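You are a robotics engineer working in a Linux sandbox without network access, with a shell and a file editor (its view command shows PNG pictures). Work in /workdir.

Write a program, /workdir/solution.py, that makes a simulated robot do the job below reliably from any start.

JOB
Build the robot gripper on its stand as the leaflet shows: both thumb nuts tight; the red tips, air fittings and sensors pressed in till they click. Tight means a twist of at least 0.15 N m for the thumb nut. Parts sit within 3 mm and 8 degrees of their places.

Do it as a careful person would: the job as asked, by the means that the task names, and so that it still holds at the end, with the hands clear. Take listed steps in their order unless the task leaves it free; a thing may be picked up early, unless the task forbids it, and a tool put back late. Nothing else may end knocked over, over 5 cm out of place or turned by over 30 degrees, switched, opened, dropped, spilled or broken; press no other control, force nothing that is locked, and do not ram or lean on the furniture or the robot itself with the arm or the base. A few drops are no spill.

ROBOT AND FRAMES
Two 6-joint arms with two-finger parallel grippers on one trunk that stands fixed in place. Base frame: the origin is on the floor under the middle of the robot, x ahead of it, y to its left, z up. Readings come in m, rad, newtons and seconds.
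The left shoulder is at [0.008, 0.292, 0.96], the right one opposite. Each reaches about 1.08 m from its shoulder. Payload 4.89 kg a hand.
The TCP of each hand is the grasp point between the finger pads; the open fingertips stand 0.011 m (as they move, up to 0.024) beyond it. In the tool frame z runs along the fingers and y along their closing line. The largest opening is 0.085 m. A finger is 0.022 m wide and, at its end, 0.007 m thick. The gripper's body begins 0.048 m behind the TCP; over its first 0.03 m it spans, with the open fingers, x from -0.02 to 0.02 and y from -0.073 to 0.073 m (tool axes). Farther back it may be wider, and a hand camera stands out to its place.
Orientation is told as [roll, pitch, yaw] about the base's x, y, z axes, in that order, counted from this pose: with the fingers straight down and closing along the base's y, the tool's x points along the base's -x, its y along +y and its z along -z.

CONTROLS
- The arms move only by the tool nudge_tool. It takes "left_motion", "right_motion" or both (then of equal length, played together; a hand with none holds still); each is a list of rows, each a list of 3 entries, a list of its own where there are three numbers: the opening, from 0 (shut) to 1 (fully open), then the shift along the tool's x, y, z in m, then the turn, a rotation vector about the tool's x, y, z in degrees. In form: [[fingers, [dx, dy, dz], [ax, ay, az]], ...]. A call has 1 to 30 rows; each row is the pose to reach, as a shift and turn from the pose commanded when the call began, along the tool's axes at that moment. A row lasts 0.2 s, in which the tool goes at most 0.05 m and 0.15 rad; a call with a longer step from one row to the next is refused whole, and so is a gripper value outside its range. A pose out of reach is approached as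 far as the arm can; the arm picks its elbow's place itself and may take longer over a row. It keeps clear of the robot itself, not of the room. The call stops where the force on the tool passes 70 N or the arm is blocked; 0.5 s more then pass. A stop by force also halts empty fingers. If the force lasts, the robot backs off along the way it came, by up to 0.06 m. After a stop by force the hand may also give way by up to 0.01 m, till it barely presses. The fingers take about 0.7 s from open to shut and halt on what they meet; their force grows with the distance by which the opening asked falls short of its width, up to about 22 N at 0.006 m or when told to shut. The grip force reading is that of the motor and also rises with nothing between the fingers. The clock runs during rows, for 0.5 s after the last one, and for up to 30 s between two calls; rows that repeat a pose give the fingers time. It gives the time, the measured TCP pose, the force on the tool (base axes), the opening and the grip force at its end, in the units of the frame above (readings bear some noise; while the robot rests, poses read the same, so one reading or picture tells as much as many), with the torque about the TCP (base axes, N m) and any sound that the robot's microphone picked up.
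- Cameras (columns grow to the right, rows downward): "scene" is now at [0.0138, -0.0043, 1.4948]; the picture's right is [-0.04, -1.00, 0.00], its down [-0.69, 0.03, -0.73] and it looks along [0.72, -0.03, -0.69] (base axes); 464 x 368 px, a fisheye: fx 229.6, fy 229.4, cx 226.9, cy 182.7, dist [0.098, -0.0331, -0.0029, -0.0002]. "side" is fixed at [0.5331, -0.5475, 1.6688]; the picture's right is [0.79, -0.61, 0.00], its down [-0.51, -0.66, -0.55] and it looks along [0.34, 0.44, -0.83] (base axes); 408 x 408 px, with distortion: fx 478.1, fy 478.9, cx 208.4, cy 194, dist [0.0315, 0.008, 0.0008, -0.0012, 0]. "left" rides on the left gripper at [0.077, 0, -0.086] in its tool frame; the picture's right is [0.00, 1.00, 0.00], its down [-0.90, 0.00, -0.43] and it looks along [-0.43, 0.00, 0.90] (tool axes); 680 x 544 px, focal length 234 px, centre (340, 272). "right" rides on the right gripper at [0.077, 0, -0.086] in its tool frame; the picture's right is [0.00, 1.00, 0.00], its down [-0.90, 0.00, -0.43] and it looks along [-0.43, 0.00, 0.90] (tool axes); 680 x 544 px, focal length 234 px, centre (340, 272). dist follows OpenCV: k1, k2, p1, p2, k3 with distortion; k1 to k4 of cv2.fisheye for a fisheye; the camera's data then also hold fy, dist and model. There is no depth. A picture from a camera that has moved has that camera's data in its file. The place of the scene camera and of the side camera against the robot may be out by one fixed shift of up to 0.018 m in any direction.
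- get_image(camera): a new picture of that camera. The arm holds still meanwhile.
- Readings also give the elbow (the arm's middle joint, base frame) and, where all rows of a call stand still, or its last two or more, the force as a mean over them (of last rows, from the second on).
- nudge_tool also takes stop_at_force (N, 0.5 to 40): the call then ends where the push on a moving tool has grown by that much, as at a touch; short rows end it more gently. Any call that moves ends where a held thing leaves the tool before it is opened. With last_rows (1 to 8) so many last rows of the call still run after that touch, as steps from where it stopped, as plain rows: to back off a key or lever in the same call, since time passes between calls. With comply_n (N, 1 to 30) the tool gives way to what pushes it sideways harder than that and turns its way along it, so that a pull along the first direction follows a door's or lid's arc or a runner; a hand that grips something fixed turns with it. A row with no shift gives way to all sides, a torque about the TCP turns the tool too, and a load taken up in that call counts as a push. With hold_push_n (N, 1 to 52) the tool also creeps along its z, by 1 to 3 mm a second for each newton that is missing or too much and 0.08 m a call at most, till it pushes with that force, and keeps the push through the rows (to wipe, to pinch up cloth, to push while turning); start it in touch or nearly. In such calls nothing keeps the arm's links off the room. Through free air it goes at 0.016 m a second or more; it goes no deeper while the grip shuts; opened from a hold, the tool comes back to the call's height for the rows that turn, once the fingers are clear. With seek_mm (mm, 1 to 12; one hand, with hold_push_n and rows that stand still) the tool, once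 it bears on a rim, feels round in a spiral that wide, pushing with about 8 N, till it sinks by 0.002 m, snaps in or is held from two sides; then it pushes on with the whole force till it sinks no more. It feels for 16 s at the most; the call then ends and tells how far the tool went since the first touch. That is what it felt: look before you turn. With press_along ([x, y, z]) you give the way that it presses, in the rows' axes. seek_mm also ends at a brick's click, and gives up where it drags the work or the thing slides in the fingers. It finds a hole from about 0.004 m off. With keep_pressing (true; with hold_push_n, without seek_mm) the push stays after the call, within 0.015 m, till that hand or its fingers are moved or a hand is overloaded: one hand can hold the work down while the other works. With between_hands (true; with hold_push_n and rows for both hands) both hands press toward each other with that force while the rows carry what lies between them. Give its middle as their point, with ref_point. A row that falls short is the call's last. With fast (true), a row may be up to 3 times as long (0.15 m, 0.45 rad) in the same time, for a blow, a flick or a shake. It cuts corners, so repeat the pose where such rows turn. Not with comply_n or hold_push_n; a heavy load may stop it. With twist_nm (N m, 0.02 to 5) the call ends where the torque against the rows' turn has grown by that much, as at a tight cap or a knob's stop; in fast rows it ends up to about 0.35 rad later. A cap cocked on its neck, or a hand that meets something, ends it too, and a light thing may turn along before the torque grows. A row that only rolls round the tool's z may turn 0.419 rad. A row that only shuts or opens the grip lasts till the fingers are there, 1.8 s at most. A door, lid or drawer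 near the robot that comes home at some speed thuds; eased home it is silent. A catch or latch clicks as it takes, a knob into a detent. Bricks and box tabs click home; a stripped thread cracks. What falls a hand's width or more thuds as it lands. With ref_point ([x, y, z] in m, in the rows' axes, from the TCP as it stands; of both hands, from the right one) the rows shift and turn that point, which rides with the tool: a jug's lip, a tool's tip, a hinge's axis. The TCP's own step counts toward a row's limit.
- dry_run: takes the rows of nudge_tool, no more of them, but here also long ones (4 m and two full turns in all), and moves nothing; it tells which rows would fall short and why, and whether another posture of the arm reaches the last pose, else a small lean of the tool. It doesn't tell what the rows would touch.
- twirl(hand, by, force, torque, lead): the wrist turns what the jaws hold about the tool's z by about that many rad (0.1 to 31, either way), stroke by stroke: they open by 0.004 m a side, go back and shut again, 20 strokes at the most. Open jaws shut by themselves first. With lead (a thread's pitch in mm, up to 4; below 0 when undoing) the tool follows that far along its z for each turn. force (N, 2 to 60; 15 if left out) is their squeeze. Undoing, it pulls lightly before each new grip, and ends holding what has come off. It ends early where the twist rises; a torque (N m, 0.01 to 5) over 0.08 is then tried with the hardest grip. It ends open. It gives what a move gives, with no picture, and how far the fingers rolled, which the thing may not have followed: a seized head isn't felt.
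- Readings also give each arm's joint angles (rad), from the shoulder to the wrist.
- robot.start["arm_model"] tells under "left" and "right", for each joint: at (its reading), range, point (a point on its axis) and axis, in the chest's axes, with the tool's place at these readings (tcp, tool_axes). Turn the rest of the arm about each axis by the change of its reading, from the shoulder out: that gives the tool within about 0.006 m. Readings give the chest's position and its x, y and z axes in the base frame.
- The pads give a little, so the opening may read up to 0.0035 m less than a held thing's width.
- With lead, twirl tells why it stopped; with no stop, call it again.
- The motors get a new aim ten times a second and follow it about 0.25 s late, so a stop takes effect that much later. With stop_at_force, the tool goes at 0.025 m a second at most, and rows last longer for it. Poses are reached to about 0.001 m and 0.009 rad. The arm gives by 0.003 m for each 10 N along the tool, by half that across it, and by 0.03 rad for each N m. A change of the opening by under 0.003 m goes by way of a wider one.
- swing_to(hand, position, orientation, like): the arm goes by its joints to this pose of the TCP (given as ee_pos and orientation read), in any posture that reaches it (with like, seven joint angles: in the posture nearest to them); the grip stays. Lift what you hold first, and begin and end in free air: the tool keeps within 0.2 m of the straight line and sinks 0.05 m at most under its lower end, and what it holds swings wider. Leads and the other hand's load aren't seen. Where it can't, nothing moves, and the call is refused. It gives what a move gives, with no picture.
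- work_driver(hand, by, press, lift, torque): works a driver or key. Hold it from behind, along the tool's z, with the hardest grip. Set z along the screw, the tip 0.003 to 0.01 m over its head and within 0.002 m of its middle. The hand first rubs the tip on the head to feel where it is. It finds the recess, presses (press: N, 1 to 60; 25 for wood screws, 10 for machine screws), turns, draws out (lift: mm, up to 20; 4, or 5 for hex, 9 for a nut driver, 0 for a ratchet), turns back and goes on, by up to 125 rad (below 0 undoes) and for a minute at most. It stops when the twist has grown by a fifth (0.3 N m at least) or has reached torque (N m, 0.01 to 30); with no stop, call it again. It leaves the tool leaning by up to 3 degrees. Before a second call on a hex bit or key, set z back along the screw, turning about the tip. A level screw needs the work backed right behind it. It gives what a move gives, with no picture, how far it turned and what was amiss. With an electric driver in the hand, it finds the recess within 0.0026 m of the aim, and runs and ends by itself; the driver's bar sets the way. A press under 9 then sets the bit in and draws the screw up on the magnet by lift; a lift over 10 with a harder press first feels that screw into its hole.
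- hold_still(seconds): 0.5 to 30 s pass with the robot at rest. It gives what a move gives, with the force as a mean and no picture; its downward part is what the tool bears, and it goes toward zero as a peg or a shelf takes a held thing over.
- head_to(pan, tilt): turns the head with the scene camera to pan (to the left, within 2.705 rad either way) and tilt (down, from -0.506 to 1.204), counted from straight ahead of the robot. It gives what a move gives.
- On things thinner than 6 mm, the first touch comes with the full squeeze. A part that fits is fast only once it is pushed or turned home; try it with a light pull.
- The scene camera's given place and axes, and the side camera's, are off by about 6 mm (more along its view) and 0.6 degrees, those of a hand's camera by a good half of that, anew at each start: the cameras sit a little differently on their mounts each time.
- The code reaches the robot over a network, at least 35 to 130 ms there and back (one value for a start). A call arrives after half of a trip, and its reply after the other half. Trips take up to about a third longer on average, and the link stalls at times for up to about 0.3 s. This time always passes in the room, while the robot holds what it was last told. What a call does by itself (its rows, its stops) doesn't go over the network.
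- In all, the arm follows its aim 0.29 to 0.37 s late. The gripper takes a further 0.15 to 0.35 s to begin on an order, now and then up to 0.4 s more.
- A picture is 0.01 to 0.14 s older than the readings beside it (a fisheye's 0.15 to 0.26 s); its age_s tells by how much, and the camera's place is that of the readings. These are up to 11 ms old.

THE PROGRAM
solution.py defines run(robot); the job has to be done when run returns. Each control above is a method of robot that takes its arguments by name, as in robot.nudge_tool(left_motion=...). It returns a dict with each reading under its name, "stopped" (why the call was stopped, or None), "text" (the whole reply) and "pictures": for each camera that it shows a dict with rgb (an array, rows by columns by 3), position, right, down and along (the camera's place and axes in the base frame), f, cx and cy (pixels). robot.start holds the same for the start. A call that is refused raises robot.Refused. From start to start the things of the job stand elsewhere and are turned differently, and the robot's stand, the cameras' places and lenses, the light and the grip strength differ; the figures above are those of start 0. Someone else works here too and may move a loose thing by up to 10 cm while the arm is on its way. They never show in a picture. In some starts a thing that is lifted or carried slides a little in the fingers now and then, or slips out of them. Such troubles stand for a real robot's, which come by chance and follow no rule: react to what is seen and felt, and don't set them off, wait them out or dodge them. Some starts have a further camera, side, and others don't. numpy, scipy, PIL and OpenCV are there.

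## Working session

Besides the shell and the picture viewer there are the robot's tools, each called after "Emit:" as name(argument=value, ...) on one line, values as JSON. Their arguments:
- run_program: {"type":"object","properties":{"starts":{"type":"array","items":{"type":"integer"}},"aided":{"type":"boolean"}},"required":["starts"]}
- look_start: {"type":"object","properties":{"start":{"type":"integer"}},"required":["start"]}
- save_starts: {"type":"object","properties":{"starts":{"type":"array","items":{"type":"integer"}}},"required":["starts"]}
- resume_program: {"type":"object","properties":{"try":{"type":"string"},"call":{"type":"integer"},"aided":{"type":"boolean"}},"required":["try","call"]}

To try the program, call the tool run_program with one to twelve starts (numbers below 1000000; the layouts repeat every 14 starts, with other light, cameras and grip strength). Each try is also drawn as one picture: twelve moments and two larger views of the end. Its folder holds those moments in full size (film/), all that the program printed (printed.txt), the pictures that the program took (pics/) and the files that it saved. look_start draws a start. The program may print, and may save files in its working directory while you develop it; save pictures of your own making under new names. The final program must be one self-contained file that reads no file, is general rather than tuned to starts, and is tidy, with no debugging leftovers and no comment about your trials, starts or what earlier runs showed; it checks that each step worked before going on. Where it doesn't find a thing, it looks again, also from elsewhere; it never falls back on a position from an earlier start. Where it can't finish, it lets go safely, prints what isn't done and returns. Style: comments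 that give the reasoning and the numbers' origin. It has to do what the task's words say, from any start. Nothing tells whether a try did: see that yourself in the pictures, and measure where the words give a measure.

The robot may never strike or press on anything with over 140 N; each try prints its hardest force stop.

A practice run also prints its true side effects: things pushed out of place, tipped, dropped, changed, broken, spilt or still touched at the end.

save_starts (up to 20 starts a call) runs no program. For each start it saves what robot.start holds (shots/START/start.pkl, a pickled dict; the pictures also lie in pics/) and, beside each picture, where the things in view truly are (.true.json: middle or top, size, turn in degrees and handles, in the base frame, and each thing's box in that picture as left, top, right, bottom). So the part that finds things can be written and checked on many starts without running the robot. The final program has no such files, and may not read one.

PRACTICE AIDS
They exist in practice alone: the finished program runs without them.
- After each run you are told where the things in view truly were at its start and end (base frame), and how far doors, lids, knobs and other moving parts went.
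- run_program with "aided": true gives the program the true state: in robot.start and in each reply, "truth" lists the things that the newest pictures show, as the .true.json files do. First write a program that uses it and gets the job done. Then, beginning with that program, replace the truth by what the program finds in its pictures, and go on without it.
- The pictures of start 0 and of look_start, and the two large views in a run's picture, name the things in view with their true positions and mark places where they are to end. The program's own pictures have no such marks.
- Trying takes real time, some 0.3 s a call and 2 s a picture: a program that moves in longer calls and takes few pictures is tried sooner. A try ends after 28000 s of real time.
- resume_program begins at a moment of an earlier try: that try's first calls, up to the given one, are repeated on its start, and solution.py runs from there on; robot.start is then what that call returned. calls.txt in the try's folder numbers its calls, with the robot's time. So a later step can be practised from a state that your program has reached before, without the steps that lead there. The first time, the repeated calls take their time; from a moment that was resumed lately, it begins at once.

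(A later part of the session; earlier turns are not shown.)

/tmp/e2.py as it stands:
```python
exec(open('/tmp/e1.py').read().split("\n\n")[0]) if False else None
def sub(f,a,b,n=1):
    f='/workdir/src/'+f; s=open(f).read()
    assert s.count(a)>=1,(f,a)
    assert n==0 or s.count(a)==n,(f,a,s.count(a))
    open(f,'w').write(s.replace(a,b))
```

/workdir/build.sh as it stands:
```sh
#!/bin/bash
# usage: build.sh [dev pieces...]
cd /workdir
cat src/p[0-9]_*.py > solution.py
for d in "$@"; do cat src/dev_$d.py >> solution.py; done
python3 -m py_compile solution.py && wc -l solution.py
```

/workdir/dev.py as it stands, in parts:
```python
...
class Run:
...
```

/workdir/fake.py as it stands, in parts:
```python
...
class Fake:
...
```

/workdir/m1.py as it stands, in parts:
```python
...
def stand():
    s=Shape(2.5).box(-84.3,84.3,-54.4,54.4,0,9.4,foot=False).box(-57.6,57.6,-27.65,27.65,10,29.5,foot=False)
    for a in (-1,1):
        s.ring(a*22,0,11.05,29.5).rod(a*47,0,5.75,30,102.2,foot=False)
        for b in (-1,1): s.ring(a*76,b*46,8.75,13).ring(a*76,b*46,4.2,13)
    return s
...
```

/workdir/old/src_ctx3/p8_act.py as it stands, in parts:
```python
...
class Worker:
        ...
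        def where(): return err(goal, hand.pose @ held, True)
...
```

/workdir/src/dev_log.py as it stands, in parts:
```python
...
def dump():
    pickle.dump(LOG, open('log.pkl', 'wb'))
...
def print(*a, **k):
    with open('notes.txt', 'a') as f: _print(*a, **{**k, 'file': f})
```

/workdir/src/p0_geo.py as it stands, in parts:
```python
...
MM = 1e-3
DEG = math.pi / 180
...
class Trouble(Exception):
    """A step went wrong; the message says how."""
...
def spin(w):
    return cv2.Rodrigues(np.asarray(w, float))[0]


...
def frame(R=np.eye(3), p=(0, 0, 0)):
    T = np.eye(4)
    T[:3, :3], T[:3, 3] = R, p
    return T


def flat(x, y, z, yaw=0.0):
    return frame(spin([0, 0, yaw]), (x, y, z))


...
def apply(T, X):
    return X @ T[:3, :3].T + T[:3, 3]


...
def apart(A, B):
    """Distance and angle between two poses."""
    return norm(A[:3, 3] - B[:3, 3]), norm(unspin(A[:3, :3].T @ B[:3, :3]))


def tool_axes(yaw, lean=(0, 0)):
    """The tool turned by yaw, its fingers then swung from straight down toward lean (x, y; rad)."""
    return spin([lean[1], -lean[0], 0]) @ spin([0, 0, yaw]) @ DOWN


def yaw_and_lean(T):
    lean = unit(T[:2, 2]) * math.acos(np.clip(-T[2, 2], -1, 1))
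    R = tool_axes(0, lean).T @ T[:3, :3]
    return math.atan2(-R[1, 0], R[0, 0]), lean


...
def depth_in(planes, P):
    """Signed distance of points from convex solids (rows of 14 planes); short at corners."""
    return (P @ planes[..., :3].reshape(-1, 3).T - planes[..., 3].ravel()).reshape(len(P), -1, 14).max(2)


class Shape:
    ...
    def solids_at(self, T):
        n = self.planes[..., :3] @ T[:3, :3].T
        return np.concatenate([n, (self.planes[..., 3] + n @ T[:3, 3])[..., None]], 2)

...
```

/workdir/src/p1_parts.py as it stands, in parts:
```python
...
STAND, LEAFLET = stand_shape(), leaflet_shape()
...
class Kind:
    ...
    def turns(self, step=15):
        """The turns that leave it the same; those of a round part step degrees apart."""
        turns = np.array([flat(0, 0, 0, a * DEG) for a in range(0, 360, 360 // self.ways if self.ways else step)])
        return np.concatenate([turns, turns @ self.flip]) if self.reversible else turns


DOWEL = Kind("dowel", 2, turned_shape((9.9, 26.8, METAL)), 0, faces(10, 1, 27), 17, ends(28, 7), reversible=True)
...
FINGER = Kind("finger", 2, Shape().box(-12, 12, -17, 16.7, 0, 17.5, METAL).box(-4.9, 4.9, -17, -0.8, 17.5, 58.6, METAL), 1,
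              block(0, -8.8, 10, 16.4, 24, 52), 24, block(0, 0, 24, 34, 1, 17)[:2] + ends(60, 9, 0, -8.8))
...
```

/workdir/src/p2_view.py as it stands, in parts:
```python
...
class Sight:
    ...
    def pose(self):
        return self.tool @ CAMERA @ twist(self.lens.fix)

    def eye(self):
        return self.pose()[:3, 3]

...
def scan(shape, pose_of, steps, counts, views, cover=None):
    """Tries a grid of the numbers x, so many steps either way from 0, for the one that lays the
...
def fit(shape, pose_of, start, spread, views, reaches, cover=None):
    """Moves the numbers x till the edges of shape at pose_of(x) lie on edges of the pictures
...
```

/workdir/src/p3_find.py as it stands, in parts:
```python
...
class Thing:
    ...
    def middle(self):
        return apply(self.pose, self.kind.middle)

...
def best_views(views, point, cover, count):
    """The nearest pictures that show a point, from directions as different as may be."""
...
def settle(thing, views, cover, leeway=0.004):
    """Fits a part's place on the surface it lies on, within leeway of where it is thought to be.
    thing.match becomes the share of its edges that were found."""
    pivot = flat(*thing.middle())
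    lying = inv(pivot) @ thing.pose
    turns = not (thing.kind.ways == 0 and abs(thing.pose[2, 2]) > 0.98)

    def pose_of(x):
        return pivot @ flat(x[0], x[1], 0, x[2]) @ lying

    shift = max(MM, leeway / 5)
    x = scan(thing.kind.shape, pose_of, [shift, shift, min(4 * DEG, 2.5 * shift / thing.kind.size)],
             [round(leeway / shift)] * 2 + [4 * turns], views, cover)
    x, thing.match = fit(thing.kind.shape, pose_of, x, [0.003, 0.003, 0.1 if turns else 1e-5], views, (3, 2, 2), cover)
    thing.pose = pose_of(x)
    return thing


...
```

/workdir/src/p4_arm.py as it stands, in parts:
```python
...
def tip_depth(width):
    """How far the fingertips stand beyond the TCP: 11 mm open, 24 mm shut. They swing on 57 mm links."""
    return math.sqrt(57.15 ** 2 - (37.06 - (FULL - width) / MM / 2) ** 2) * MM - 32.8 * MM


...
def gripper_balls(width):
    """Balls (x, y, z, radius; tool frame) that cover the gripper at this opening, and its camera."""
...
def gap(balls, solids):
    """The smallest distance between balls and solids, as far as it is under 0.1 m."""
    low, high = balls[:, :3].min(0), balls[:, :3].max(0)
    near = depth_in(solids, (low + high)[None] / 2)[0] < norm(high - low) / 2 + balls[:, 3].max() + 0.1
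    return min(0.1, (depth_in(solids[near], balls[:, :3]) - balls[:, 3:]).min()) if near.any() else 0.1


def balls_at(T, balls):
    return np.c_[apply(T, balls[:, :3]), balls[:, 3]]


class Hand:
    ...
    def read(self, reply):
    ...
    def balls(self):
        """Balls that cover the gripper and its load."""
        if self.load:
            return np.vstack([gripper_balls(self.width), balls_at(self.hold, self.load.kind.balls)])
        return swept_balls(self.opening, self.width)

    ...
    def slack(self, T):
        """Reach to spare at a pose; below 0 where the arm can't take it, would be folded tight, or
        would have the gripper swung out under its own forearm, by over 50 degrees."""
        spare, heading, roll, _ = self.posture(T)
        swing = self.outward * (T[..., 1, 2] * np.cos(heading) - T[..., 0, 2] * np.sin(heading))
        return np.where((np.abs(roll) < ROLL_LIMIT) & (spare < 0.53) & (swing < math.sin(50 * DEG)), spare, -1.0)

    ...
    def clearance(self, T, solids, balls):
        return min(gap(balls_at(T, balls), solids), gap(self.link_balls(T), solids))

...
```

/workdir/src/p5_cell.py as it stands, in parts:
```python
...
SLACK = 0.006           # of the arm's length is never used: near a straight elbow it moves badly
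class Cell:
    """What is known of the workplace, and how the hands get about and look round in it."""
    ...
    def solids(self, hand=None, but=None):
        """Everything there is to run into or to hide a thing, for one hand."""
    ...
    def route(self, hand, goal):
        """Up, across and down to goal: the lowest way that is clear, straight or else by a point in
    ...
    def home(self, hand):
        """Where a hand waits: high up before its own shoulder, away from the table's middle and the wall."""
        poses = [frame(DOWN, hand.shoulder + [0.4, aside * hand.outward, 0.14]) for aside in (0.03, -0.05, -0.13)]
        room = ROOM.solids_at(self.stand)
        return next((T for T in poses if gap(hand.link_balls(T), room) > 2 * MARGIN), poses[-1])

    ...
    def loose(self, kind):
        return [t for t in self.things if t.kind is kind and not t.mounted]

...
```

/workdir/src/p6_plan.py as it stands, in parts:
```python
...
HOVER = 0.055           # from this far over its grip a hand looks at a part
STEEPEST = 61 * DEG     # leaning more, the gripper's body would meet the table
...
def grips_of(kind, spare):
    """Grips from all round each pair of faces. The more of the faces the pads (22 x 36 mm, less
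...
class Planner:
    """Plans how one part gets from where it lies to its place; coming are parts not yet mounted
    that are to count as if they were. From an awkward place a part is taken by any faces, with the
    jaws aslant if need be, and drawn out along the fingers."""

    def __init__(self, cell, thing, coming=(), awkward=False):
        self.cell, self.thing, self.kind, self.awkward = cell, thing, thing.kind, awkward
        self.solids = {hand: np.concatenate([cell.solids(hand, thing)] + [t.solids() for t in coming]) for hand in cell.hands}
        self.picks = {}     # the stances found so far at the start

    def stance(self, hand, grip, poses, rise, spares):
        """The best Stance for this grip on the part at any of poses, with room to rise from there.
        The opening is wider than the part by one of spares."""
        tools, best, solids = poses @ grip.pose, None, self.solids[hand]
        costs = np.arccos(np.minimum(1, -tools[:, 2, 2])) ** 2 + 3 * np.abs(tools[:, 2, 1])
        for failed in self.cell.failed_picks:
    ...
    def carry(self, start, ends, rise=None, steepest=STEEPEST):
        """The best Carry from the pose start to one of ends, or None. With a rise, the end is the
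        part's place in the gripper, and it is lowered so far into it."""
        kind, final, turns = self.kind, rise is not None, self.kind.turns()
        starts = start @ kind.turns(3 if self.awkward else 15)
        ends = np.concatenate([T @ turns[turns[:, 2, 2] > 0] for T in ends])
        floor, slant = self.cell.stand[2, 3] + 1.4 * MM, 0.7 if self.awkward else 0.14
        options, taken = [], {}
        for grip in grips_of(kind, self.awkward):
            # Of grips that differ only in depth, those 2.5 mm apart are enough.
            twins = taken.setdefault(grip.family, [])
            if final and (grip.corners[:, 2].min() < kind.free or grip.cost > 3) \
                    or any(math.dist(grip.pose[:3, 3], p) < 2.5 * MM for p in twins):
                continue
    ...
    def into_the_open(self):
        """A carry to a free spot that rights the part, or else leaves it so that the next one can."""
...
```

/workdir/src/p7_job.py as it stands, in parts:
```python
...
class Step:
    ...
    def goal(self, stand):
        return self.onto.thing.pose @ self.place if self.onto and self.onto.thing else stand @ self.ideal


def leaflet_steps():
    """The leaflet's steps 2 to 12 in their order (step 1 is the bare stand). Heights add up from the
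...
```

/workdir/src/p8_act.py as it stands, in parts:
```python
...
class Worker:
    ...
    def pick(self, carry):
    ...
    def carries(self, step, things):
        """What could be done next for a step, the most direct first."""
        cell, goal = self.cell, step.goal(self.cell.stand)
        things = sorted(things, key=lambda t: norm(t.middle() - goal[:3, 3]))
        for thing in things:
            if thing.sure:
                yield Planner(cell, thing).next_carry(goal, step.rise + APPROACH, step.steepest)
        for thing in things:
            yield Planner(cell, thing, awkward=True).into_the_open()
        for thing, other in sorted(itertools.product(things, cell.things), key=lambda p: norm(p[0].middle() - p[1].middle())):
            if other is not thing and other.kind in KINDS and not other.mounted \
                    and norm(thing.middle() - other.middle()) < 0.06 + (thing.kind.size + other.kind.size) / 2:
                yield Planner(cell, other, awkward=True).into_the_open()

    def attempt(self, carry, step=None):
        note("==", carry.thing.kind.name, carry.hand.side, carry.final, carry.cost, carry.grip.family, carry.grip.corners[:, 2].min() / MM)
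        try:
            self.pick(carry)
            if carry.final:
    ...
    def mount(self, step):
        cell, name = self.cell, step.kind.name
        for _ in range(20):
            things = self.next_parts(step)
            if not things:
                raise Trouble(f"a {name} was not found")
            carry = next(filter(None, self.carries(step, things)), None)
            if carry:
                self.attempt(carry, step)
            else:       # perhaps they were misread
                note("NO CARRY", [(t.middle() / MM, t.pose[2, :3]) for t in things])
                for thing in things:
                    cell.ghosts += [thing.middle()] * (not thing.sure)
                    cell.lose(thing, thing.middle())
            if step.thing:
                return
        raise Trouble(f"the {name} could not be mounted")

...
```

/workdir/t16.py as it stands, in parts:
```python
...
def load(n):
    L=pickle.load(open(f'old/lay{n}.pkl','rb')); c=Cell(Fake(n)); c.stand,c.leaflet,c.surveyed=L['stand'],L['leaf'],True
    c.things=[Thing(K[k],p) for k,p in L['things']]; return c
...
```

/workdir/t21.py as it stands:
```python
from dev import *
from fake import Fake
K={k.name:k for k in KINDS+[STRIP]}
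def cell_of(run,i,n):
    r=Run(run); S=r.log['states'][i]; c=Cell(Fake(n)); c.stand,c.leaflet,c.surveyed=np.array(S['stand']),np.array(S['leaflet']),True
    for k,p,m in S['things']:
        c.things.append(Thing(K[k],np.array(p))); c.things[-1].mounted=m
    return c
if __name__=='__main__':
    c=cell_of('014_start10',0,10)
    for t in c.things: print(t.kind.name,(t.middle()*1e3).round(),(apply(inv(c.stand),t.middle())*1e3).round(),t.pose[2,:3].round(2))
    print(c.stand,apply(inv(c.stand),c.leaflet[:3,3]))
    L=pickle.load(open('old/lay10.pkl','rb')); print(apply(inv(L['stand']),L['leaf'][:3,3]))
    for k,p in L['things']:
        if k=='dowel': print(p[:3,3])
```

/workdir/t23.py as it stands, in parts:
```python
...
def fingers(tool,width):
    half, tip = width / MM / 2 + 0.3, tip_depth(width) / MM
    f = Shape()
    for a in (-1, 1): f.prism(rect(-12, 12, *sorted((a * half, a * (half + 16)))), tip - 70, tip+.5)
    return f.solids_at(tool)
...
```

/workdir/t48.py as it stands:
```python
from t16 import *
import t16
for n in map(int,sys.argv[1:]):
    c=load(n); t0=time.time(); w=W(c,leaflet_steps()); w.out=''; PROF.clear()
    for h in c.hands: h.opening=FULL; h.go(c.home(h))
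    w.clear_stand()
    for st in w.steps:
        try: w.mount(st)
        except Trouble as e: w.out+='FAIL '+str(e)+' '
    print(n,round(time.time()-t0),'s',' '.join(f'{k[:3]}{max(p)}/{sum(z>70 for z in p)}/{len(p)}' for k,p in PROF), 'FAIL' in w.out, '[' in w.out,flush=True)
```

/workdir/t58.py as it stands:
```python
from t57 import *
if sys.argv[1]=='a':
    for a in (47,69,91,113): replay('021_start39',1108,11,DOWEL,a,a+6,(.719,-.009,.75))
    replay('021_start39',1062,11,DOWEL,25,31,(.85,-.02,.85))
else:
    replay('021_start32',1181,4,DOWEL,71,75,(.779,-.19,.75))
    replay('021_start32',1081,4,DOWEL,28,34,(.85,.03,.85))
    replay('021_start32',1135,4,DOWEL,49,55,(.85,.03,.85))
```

View /tmp/a.png

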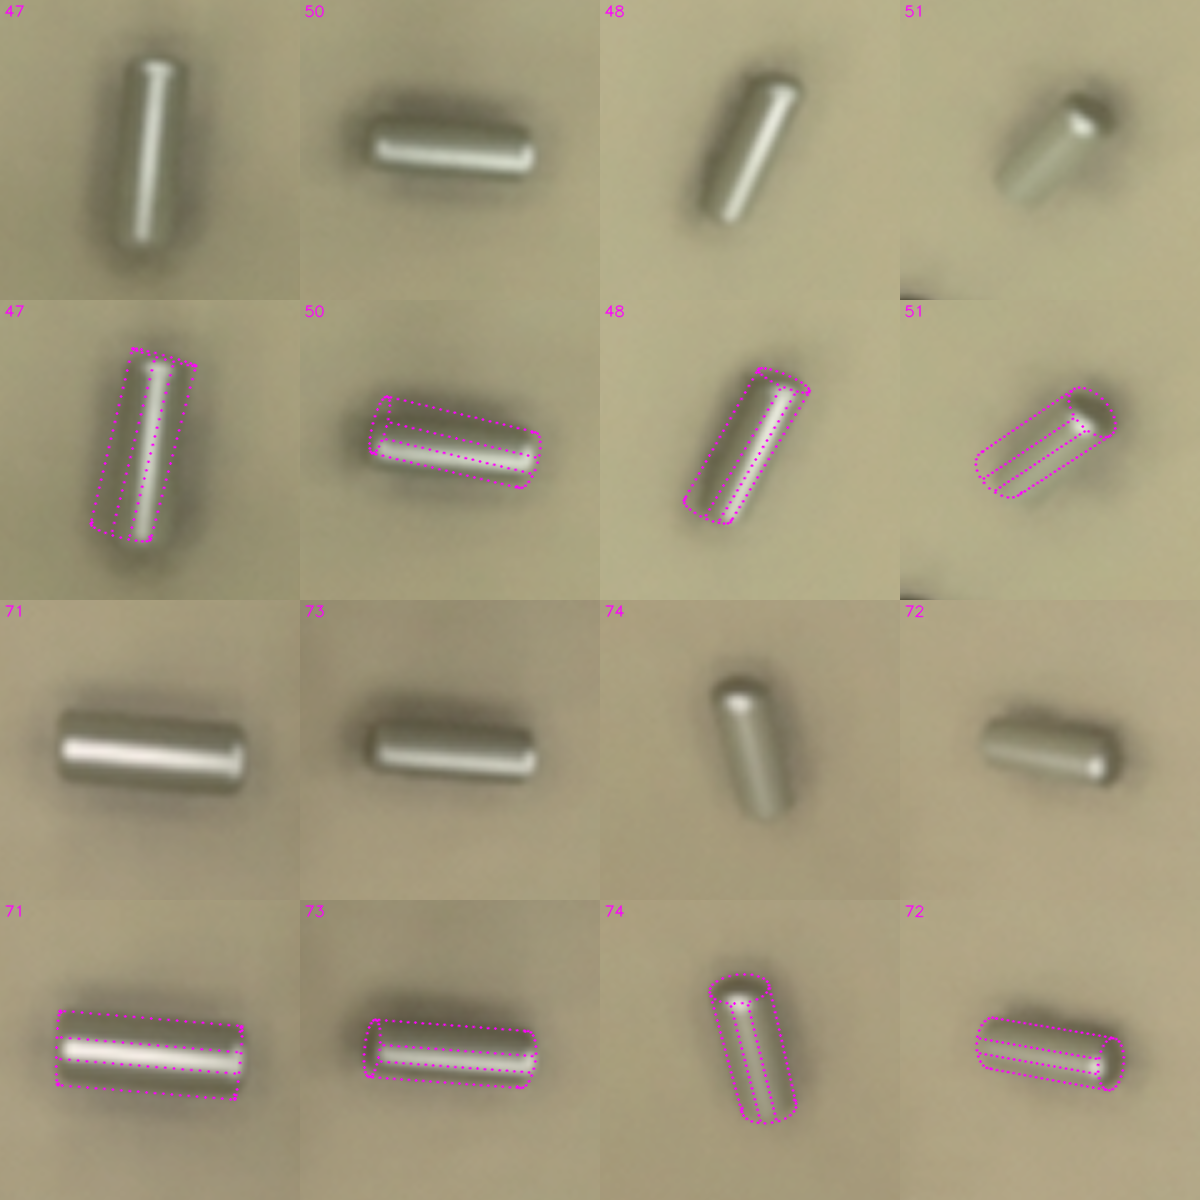

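```bash
cd /workdir && cat > t60.py <<'E'
from t21 import *
for run,st,lay,a,X in (('021_start39',1108,11,47,(.719,-.008,.745)),('021_start32',1181,4,71,(.779,-.19,.745))):
    r=Run(run); c=cell_of(run,st,lay); V=[r[i] for i in range(a,a+4+2*(lay==11))]; X=np.array(X)
    cover=np.concatenate([STAND.solids_at(c.stand)]); V=best_views(V,X,cover,4)
    T=flat(X[0],X[1],.74,0)@DOWEL.rests[1]; T=flat(X[0],X[1],.74,-5*DEG-math.atan2(T[1,2],T[0,2]))@DOWEL.rests[1]
    pivot=flat(*X); ly=inv(pivot)@T; po=lambda x:pivot@flat(x[0],x[1],0,x[2])@ly
    print('scan',scan(DOWEL.shape,po,[MM,MM,4*DEG],[4,4,4],V,cover)/[MM,MM,DEG])
    for d in ((0,0,0),(0,1,0),(0,-1,4),(0,2,-8),(0,-2,8),(0,-2,0)):
        x,m=fit(DOWEL.shape,po,np.multiply(d,[MM,MM,DEG]),[.003,.003,.1],V,(3,2,2),cover); print(d,x/[MM,MM,DEG],round(m,2))
E
python3 t60.py
```

```text
scan [-1. -1. -4.]
(0, 0, 0) [ 0.206  0.174 -0.228] 0.51
(0, 1, 0) [ 0.165  0.179 -0.273] 0.51
(0, -1, 4) [ 0.202 -1.152  7.579] 0.36
(0, 2, -8) [ 0.275  1.549 -9.397] 0.35
(0, -2, 8) [ 0.186 -1.867  9.441] 0.37
(0, -2, 0) [ 0.392 -2.713 -0.308] 0.41
scan [0. 1. 0.]
(0, 0, 0) [0.267 0.71  0.497] 0.63
(0, 1, 0) [0.266 0.71  0.526] 0.63
(0, -1, 4) [ 0.022 -0.803  9.124] 0.44
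(0, 2, -8) [ 0.359  2.004 -8.712] 0.42
(0, -2, 8) [ 0.049 -0.984  9.635] 0.43
(0, -2, 0) [-0.476 -2.587 -0.055] 0.44
```

```bash
cd /workdir && cat > /tmp/p.py <<'E'
exec(open('/tmp/e2.py').read())
sub('p3_find.py','''    x = scan(thing.kind.shape, pose_of, [shift, shift, min(4 * DEG, 2.5 * shift / thing.kind.size)],
             [round(leeway / shift)] * 2 + [4 * turns], views, cover)
    x, thing.match = fit(thing.kind.shape, pose_of, x, [0.003, 0.003, 0.1 if turns else 1e-5], views, (3, 2, 2), cover)
    thing.pose = pose_of(x)
    return thing
''','''    scanned = scan(thing.kind.shape, pose_of, [shift, shift, min(4 * DEG, 2.5 * shift / thing.kind.size)],
                   [round(leeway / shift)] * 2 + [4 * turns], views, cover)
    thing.match = -1
    for start in (scanned, 0 * scanned):        # edges that lie close together can mislead the scan
        x, match = fit(thing.kind.shape, pose_of, start, [0.003, 0.003, 0.1 if turns else 1e-5], views, (3, 2, 2), cover)
        if match > thing.match:
            thing.pose, thing.match = pose_of(x), match
        if match > 0.6:
            break
    return thing
''')
E
python3 /tmp/p.py; (python3 t58.py a > /tmp/a.txt 2>&1 & python3 t58.py b > /tmp/b.txt 2>&1; wait); cut -c1-200 /tmp/a.txt /tmp/b.txt
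```

```text
021_start39 dowel [([0.719, -0.008, 0.745], -95.0, 90), ([0.808, -0.303, 0.754], 26.0, 0)]
  table True 9 [ -0. 125.   0.]
   dowel True [ 0.719 -0.008  0.745] [0.966 0.259 0.   ] [-0.996  0.086  0.   ] 0.5754530126721751
021_start39 dowel [([0.72, -0.008, 0.745], 125.0, 90), ([0.808, -0.303, 0.754], 26.0, 0)]
  table True 7 [  0. 125.   0.]
   dowel True [ 0.72  -0.007  0.745] [0.966 0.259 0.   ] [-0.817 -0.577  0.   ] 0.5308088991106837
021_start39 dowel [([0.718, -0.008, 0.745], -96.0, 90), ([0.808, -0.303, 0.754], 26.0, 0)]
  table True 4 [  0. 125.   0.]
   dowel True [ 0.718 -0.007  0.745] [0.966 0.259 0.   ] [-0.995  0.104  0.   ] 0.597162905989098
021_start39 dowel [([0.719, -0.008, 0.745], -95.0, 90), ([0.808, -0.303, 0.754], 26.0, 0)]
  table True 4 [  0. 125.   0.]
   dowel True [ 0.719 -0.007  0.745] [0.966 0.259 0.   ] [ 0.996 -0.091  0.   ] 0.5968131290900629
021_start39 dowel [([0.852, -0.009, 0.775], -139.0, 90), ([0.808, -0.303, 0.754], 26.0, 0)]
  table False 7 [  0. 124.   0.]
rummage 1.371088354072048 0.6395664336977321 [851.384  -9.064 774.889] [0.922 0.387 0.026]
  rum 20
   dowel False [ 0.851 -0.009  0.775] [0.922 0.387 0.026] [ 0.66  -0.751  0.026] 0.6395664336977321
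021_start32 dowel [([0.779, -0.19, 0.745], -95.0, 90), ([0.855, -0.012, 0.768], -36.0, 0)]
  table True 6 [  1. 123.   0.]
   dowel True [ 0.779 -0.189  0.745] [0.966 0.259 0.   ] [-0.997  0.078  0.   ] 0.6276914292806612
021_start32 dowel [([0.866, 0.04, 0.775], 49.0, 90), ([0.855, -0.012, 0.768], -36.0, 0)]
  table False 9 [  2. 122.   0.]
rummage 1.2832230443702652 0.6576792303004727 [866.684  40.075 774.9  ] [0.875 0.484 0.021]
  rum 26
   dowel False [0.867 0.04  0.775] [0.875 0.484 0.021] [-0.756  0.654  0.021] 0.6576792303004727
021_start32 dowel [([0.849, 0.029, 0.775], -122.0, 90), ([0.855, -0.012, 0.768], -36.0, 0)]
  table False 5 [  1. 122.   0.]
rummage 1.3890451345422832 0.6791459297734517 [848.929  28.836 774.592] [0.877 0.478 0.055]
  rum 24
   dowel False [0.849 0.029 0.775] [0.877 0.478 0.055] [-0.846  0.53   0.055] 0.6791459297734517
```

```bash
cd /workdir && cat > t61.py <<'E'
from t16 import *
def any_pick(c,t,starts=None):
    P=Planner(c,t,awkward=True); kind=t.kind
    starts=t.pose@kind.turns(3) if starts is None else starts
    floor=c.stand[2,3]+1.4*MM; taken={}
    for g in grips_of(kind,True):
        tw=taken.setdefault(g.family,[])
        if any(math.dist(g.pose[:3,3],p)<2.5*MM for p in tw): continue
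        up=-starts[:,2,:3]@g.pose[:3,2]; low=(starts[:,2,:3]@g.corners.T).min(1)+starts[:,2,3]
        fits=(up>math.cos(STEEPEST))&(low>floor)&(np.abs(starts[:,2,:3]@g.pose[:3,1])<.7)
        if not fits.any(): continue
        tw.append(g.pose[:3,3])
        if gap(balls_at(g.pose,gripper_balls(g.width+1.5*MM)),kind.shape.planes)<0: continue
        for h in c.hands:
            s=P.stance(h,g,starts[fits],HOVER,(22*MM,14*MM,9*MM,5*MM))
            if s: return g.cost+s.cost
def scene(n,i):
    c=load(n); steps=leaflet_steps()
    for st in steps[:i]:
        t=c.loose(st.kind)[0]; t.pose=st.goal(c.stand); t.mounted=True; st.thing=t
    return c,c.loose(steps[i].kind)[0]
def cases(seed,count):
    rng=np.random.default_rng(seed)
    while count:
        n=int(rng.choice([0,1,2,3,5,7,8,9,10,11])); i=int(rng.integers(20)); c,t=scene(n,i)
        p=rng.normal(size=2)*[.13,.11]
        if abs(p[0])>.41 or not -.25<p[1]<.3: continue
        t.pose=c.stand@flat(*p,0,rng.uniform(0,7))@t.kind.rests[rng.integers(len(t.kind.rests))]
        if depth_in(c.solids(but=t)[2:],apply(t.pose,t.kind.balls[:,:3])).min()<0: continue
        count-=1; yield n,i,c,t,p
if __name__=='__main__':
    bad=[]; N=0
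    for n,i,c,t,p in cases(int(sys.argv[1]),int(sys.argv[2])):
        t0=time.time(); k=any_pick(c,t); N+=1
        if k is None:
            bad.append((n,i,t.pose)); print(N,n,t.kind.name,(p*1e3).round(),t.pose[2,:3].round(1),'reach',round(min(norm(t.middle()[:2]-h.shoulder[:2]) for h in c.hands),3),round(time.time()-t0),flush=True)
            pickle.dump(bad,open(f'old/bad{sys.argv[1]}.pkl','wb'))
    print(len(bad),'of',N)
E
(timeout 560 python3 t61.py 1 300 > /tmp/a.txt 2>&1 & timeout 560 python3 t61.py 2 300 > /tmp/b.txt 2>&1; wait); cat /tmp/a.txt /tmp/b.txt
```

```text
18 3 collar [ 6. 97.] [1.  0.3 0. ] reach 0.931 15
26 9 dowel [-229. -113.] [1.  0.3 0. ] reach 0.736 41
31 5 red tip [26. 67.] [0. 1. 0.] reach 0.945 7
33 9 collar [54. 96.] [0. 0. 1.] reach 1.009 3
111 0 dowel [-160.  -84.] [1.  0.3 0. ] reach 0.772 53
113 10 dowel [-117.   78.] [1.  0.3 0. ] reach 0.922 17
139 8 finger [99. 81.] [ 1.   0.  -0.2] reach 0.946 9
176 8 red tip [-8. 74.] [0. 1. 0.] reach 0.905 8
93 9 dowel [ 53. 107.] [1.  0.3 0. ] reach 1.019 5
94 9 air fitting [121.  36.] [1.  0.3 0. ] reach 0.97 30
118 0 red tip [-10.  82.] [-0.  0. -1.] reach 0.959 7
123 9 collar [22. 75.] [0. 0. 1.] reach 0.978 3
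```

```bash
cd /workdir && cat > t62.py <<'E'
from t61 import *
def rake(c,t):
    """best straight stroke of the shut fingertips through the part's middle"""
    mid=t.middle(); out=[]
    balls=gripper_balls(0.); tip=tip_depth(0.)
    Rs=np.array([tool_axes(y,l*np.array([math.cos(a),math.sin(a)])) for y in np.arange(0,360,30)*DEG for l in (0,.2,.4,.6,.8,1.) for a in (np.arange(0,360,20)*DEG if l else [0])])
    ends=apply(t.pose,t.kind.shape.corners)-mid
    for h in c.hands:
        S=c.solids(h,t)
        for a in np.arange(0,360,30)*DEG:
            d=np.array([math.cos(a),math.sin(a),0]); back=-(ends@d).min()+.016
            low=(balls[:40,:3]@Rs.transpose(0,2,1))[...,2].min(1)
            def tools(s):
                T=np.tile(np.eye(4),(len(Rs),1,1)); T[:,:3,:3]=Rs; T[:,:2,3]=(mid+s*d-tip*Rs[:,:,2])[:,:2]; T[:,2,3]=.742-low; return T
            ss=np.arange(-back,.06,.012); TT=[tools(s) for s in ss]
            ok=np.min([h.slack(T) for T in TT],0)>SLACK
            for i in np.where(ok)[0]:
                if all(gap(balls_at(T[i],balls),S[1:])>MM for T in TT): out.append((h.side[0],round(a/DEG))); break
    return out
for f in sys.argv[1:]:
  for n,i,pose in pickle.load(open(f'old/bad{f}.pkl','rb')):
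    c,t=scene(n,i); t.pose=pose; t0=time.time(); piv=flat(*t.middle())
    st=np.concatenate([piv@frame(spin(np.array(w)*DEG))@inv(piv)@t.pose@t.kind.turns(15) for w in ((0,0,20),(0,0,-20),(0,0,10),(0,0,-10))])
    near=min(gap(balls_at(t.pose,t.kind.balls),o.solids()) for o in c.things if o is not t and not o.mounted)
    A=any_pick(c,t,st); t1=time.time(); B=rake(c,t)
    print(n,t.kind.name,(apply(inv(c.stand),t.middle())*1e3).round(),'neighbour',round(near*1e3),'askew',A and round(A,1),round(t1-t0),'rake',B,round(time.time()-t1),flush=True)
E
(timeout 560 python3 t62.py 1 > /tmp/a.txt 2>&1 & timeout 560 python3 t62.py 2 > /tmp/b.txt 2>&1; wait); cat /tmp/a.txt /tmp/b.txt
```

```text
3 collar [ 6. 97.  8.] neighbour 100 askew 1.3 1 rake [('l', 90), ('l', 270)] 13
9 dowel [-229. -113.    5.] neighbour 2 askew None 43 rake [] 28
5 red tip [26. 67. 11.] neighbour 87 askew None 22 rake [] 18
9 collar [54. 96.  4.] neighbour 63 askew None 2 rake [] 7
0 dowel [-160.  -84.    5.] neighbour 2 askew None 48 rake [] 28
10 dowel [-117.   78.    5.] neighbour 0 askew 1.4 7 rake [] 14
8 finger [99. 81. 11.] neighbour 54 askew 0.3 1 rake [('r', 30), ('r', 60), ('r', 90), ('r', 240), ('r', 270), ('l', 30), ('l', 60), ('l', 90), ('l', 240), ('l', 270)] 18
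8 red tip [-8. 74. 11.] neighbour 2 askew 1.2 11 rake [] 21
9 dowel [ 53. 107.   5.] neighbour 66 askew None 6 rake [('l', 270)] 5
9 air fitting [121.  36.   6.] neighbour 7 askew 2.5 16 rake [('r', 240), ('r', 270)] 29
0 red tip [-10.  82.  10.] neighbour 100 askew None 24 rake [('r', 270)] 15
9 collar [22. 75.  4.] neighbour 94 askew None 3 rake [] 9
```

```bash
cd /workdir && cat > /tmp/p.py <<'E'
exec(open('/tmp/e2.py').read())
sub('p6_plan.py','''    jaws aslant if need be, and drawn out along the fingers."""

    def __init__(self, cell, thing, coming=(), awkward=False):
        self.cell, self.thing, self.kind, self.awkward = cell, thing, thing.kind, awkward
''','''    jaws aslant if need be, and drawn out along the fingers. As a last resort the jaws come in askew
    by 10 or 20 degrees and turn it as they shut."""

    def __init__(self, cell, thing, coming=(), awkward=False, askew=False):
        self.cell, self.thing, self.kind, self.awkward, self.askew = cell, thing, thing.kind, awkward or askew, askew
        coming = [thing] if askew else coming
''')
sub('p6_plan.py','''        starts = start @ kind.turns(3 if self.awkward else 15)
''','''        starts = start @ kind.turns(5 if self.askew else 3 if self.awkward else 15)
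        if self.askew:
            pivot = flat(*apply(start, kind.middle))
            starts = np.concatenate([pivot @ flat(0, 0, 0, a * DEG) @ inv(pivot) @ starts for a in (-20, -10, 10, 20)])
''')
sub('p8_act.py','''                yield Planner(cell, other, awkward=True).into_the_open()
''','''                yield Planner(cell, other, awkward=True).into_the_open()
        for thing in things:
            carry = Planner(cell, thing, askew=True).into_the_open()
            thing.sure &= not carry
            yield carry
''')
sub('p8_act.py','''        cell, name = self.cell, step.kind.name
        for _ in range(20):
''','''        cell, name, relooks = self.cell, step.kind.name, 0
        for _ in range(20):
''')
sub('p8_act.py','''            else:       # perhaps they were misread
''','''            elif relooks == 4:
                raise Trouble(f"the {name} lies where neither hand can take it")
            else:       # perhaps they were misread
                relooks += 1
''')
E
python3 /tmp/p.py; cat > t63.py <<'E'
from t21 import *
c=cell_of('021_start31',1416,3)
t=[t for t in c.loose(FINGER) if abs(t.pose[2,2])<.9][0]
t0=time.time(); k=Planner(c,t,askew=True).into_the_open(); print(time.time()-t0)
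if k: print(k.cost,k.hand.side,k.grip.family,k.pick.opening,yaw_and_lean(k.pick.tool),k.end[2,:3],apart(k.start,t.pose))
c=Cell(Fake(10)); r=Run('021_start38'); S=r.log['states'][99]; c.stand,c.leaflet=np.array(S['stand']),np.array(S['leaflet'])
h=c.hands[0]; h.aim=np.array(S['hands'][0]['aim']); t0=time.time(); w=c.route(h,c.home(h)); print(time.time()-t0,len(w),[round(h.clearance(T,c.solids(h),h.balls())*1e3) for T in w])
E
(python3 t63.py & timeout 500 python3 t48.py 10 6 13; wait)
```

```text
17.222947359085083
1.817176123777272 left (5, np.float64(1.5707963267948966), -4, 1) 0.046 (2.7140514453204645, array([ 0.366, -0.167])) [-0.    -0.5    0.866] (np.float64(0.006892940057701171), np.float64(0.34906585039886595))
1.743039608001709 9 [15, 39, 39, 55, 73, 90, 100, 100, 100]
10 105 s dow128/13/24 dow128/13/27 ada128/14/20 hou128/15/16 pin128/6/23 pin98/12/18 rac128/13/20 rac28/0/14 rac128/11/29 cov130/16/17 col128/9/11 col128/16/18 thu128/9/11 thu128/14/19 fin128/10/20 fin128/9/23 red168/10/14 red154/14/33 air128/9/14 air128/11/26 sen128/9/20 sen138/12/29 False False
6 106 s dow128/22/27 dow128/13/22 ada128/14/20 hou128/27/33 pin108/9/12 rac128/13/16 rac28/0/15 rac128/13/20 cov130/13/14 col128/22/24 col128/9/16 thu128/31/36 thu128/16/18 thu128/9/11 fin128/15/18 fin128/9/21 red154/8/15 red168/12/27 air128/11/20 air128/11/30 sen128/12/22 sen128/11/26 False False
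13 91 s dow128/9/23 dow128/18/23 ada128/15/19 hou128/16/17 pin98/5/19 pin108/9/19 rac58/0/14 rac128/14/23 rac128/13/21 cov130/11/12 col128/19/21 col68/0/15 col128/18/19 thu128/10/14 thu128/9/15 fin128/10/22 fin128/9/23 red154/8/15 red168/10/14 air169/54/56 air128/16/30 sen128/11/22 sen128/18/34 False False
```

```bash
cd /workdir && (timeout 560 python3 t13.py 0 1 2 3 5 6 > /tmp/a.txt 2>&1 & timeout 560 python3 t13.py 7 8 9 10 11 13 > /tmp/b.txt 2>&1; wait); cut -c1-170 /tmp/a.txt /tmp/b.txt | tail -30; ./build.sh log exp cap
```

```text
0 t 4 106 counts [] err [] notup [] low [('finger', 0.56, 0.32, 0.88), ('cover plate', 0.64, 0.55, 1.0), ('rack', 0.65, 0.39, 0.87)]
1 t 3 29 counts [] err [] notup [] low [('dowel', 0.6, 0.38, 0.54), ('sensor', 0.61, 0.27, 0.99), ('cover plate', 0.62, 0.5, 0.99)]
2 t 3 37 counts [] err [] notup [] low [('finger', 0.58, 0.34, 0.97), ('finger', 0.63, 0.5, 1.01), ('sensor', 0.63, 0.31, 0.99)]
3 t 3 57 counts [] err [] notup [] low [('sensor', 0.57, 0.34, 0.98), ('sensor', 0.6, 0.26, 1.0), ('collar', 0.61, 0.3, 0.96)]
5 t 3 52 counts [] err [] notup [] low [('dowel', 0.62, 0.33, 0.55), ('finger', 0.62, 0.4, 0.94), ('finger', 0.63, 0.42, 0.95)]
6 t 3 28 counts [] err [] notup [] low [('sensor', 0.58, 0.35, 0.99), ('dowel', 0.59, 0.33, 0.51), ('cover plate', 0.61, 0.54, 0.98)]
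7 t 4 34 counts [] err [] notup [] low [('finger', 0.62, 0.49, 0.99), ('finger', 0.63, 0.4, 0.84), ('sensor', 0.65, 0.28, 0.99)]
8 t 3 30 counts [] err [] notup [('dowel', [1.0, 0.3, 0.0])] low [('rack', 0.59, 0.43, 0.92), ('finger', 0.62, 0.43, 0.97), ('air fitting', 0.63, 0.42, 0.94)]
9 t 3 160 counts [] err [] notup [] low [('air fitting', 0.51, 0.4, 0.97), ('finger', 0.53, 0.38, 0.95), ('finger', 0.55, 0.31, 0.65)]
10 t 3 29 counts [] err [('red tip', np.float64(0.2), 2)] notup [] low [('rack', 0.62, 0.15, 0.82), ('finger', 0.63, 0.28, 0.91), ('finger', 0.64, 0.45, 1.0)]
11 t 3 95 counts [] err [] notup [] low [('rack', 0.55, 0.26, 0.87), ('finger', 0.62, 0.28, 0.97), ('rack', 0.62, 0.35, 0.94)]
13 t 3 30 counts [] err [] notup [] low [('finger', 0.61, 0.34, 0.86), ('rack', 0.63, 0.38, 0.88), ('pinion', 0.63, 0.54, 1.01)]
2241 solution.py
```

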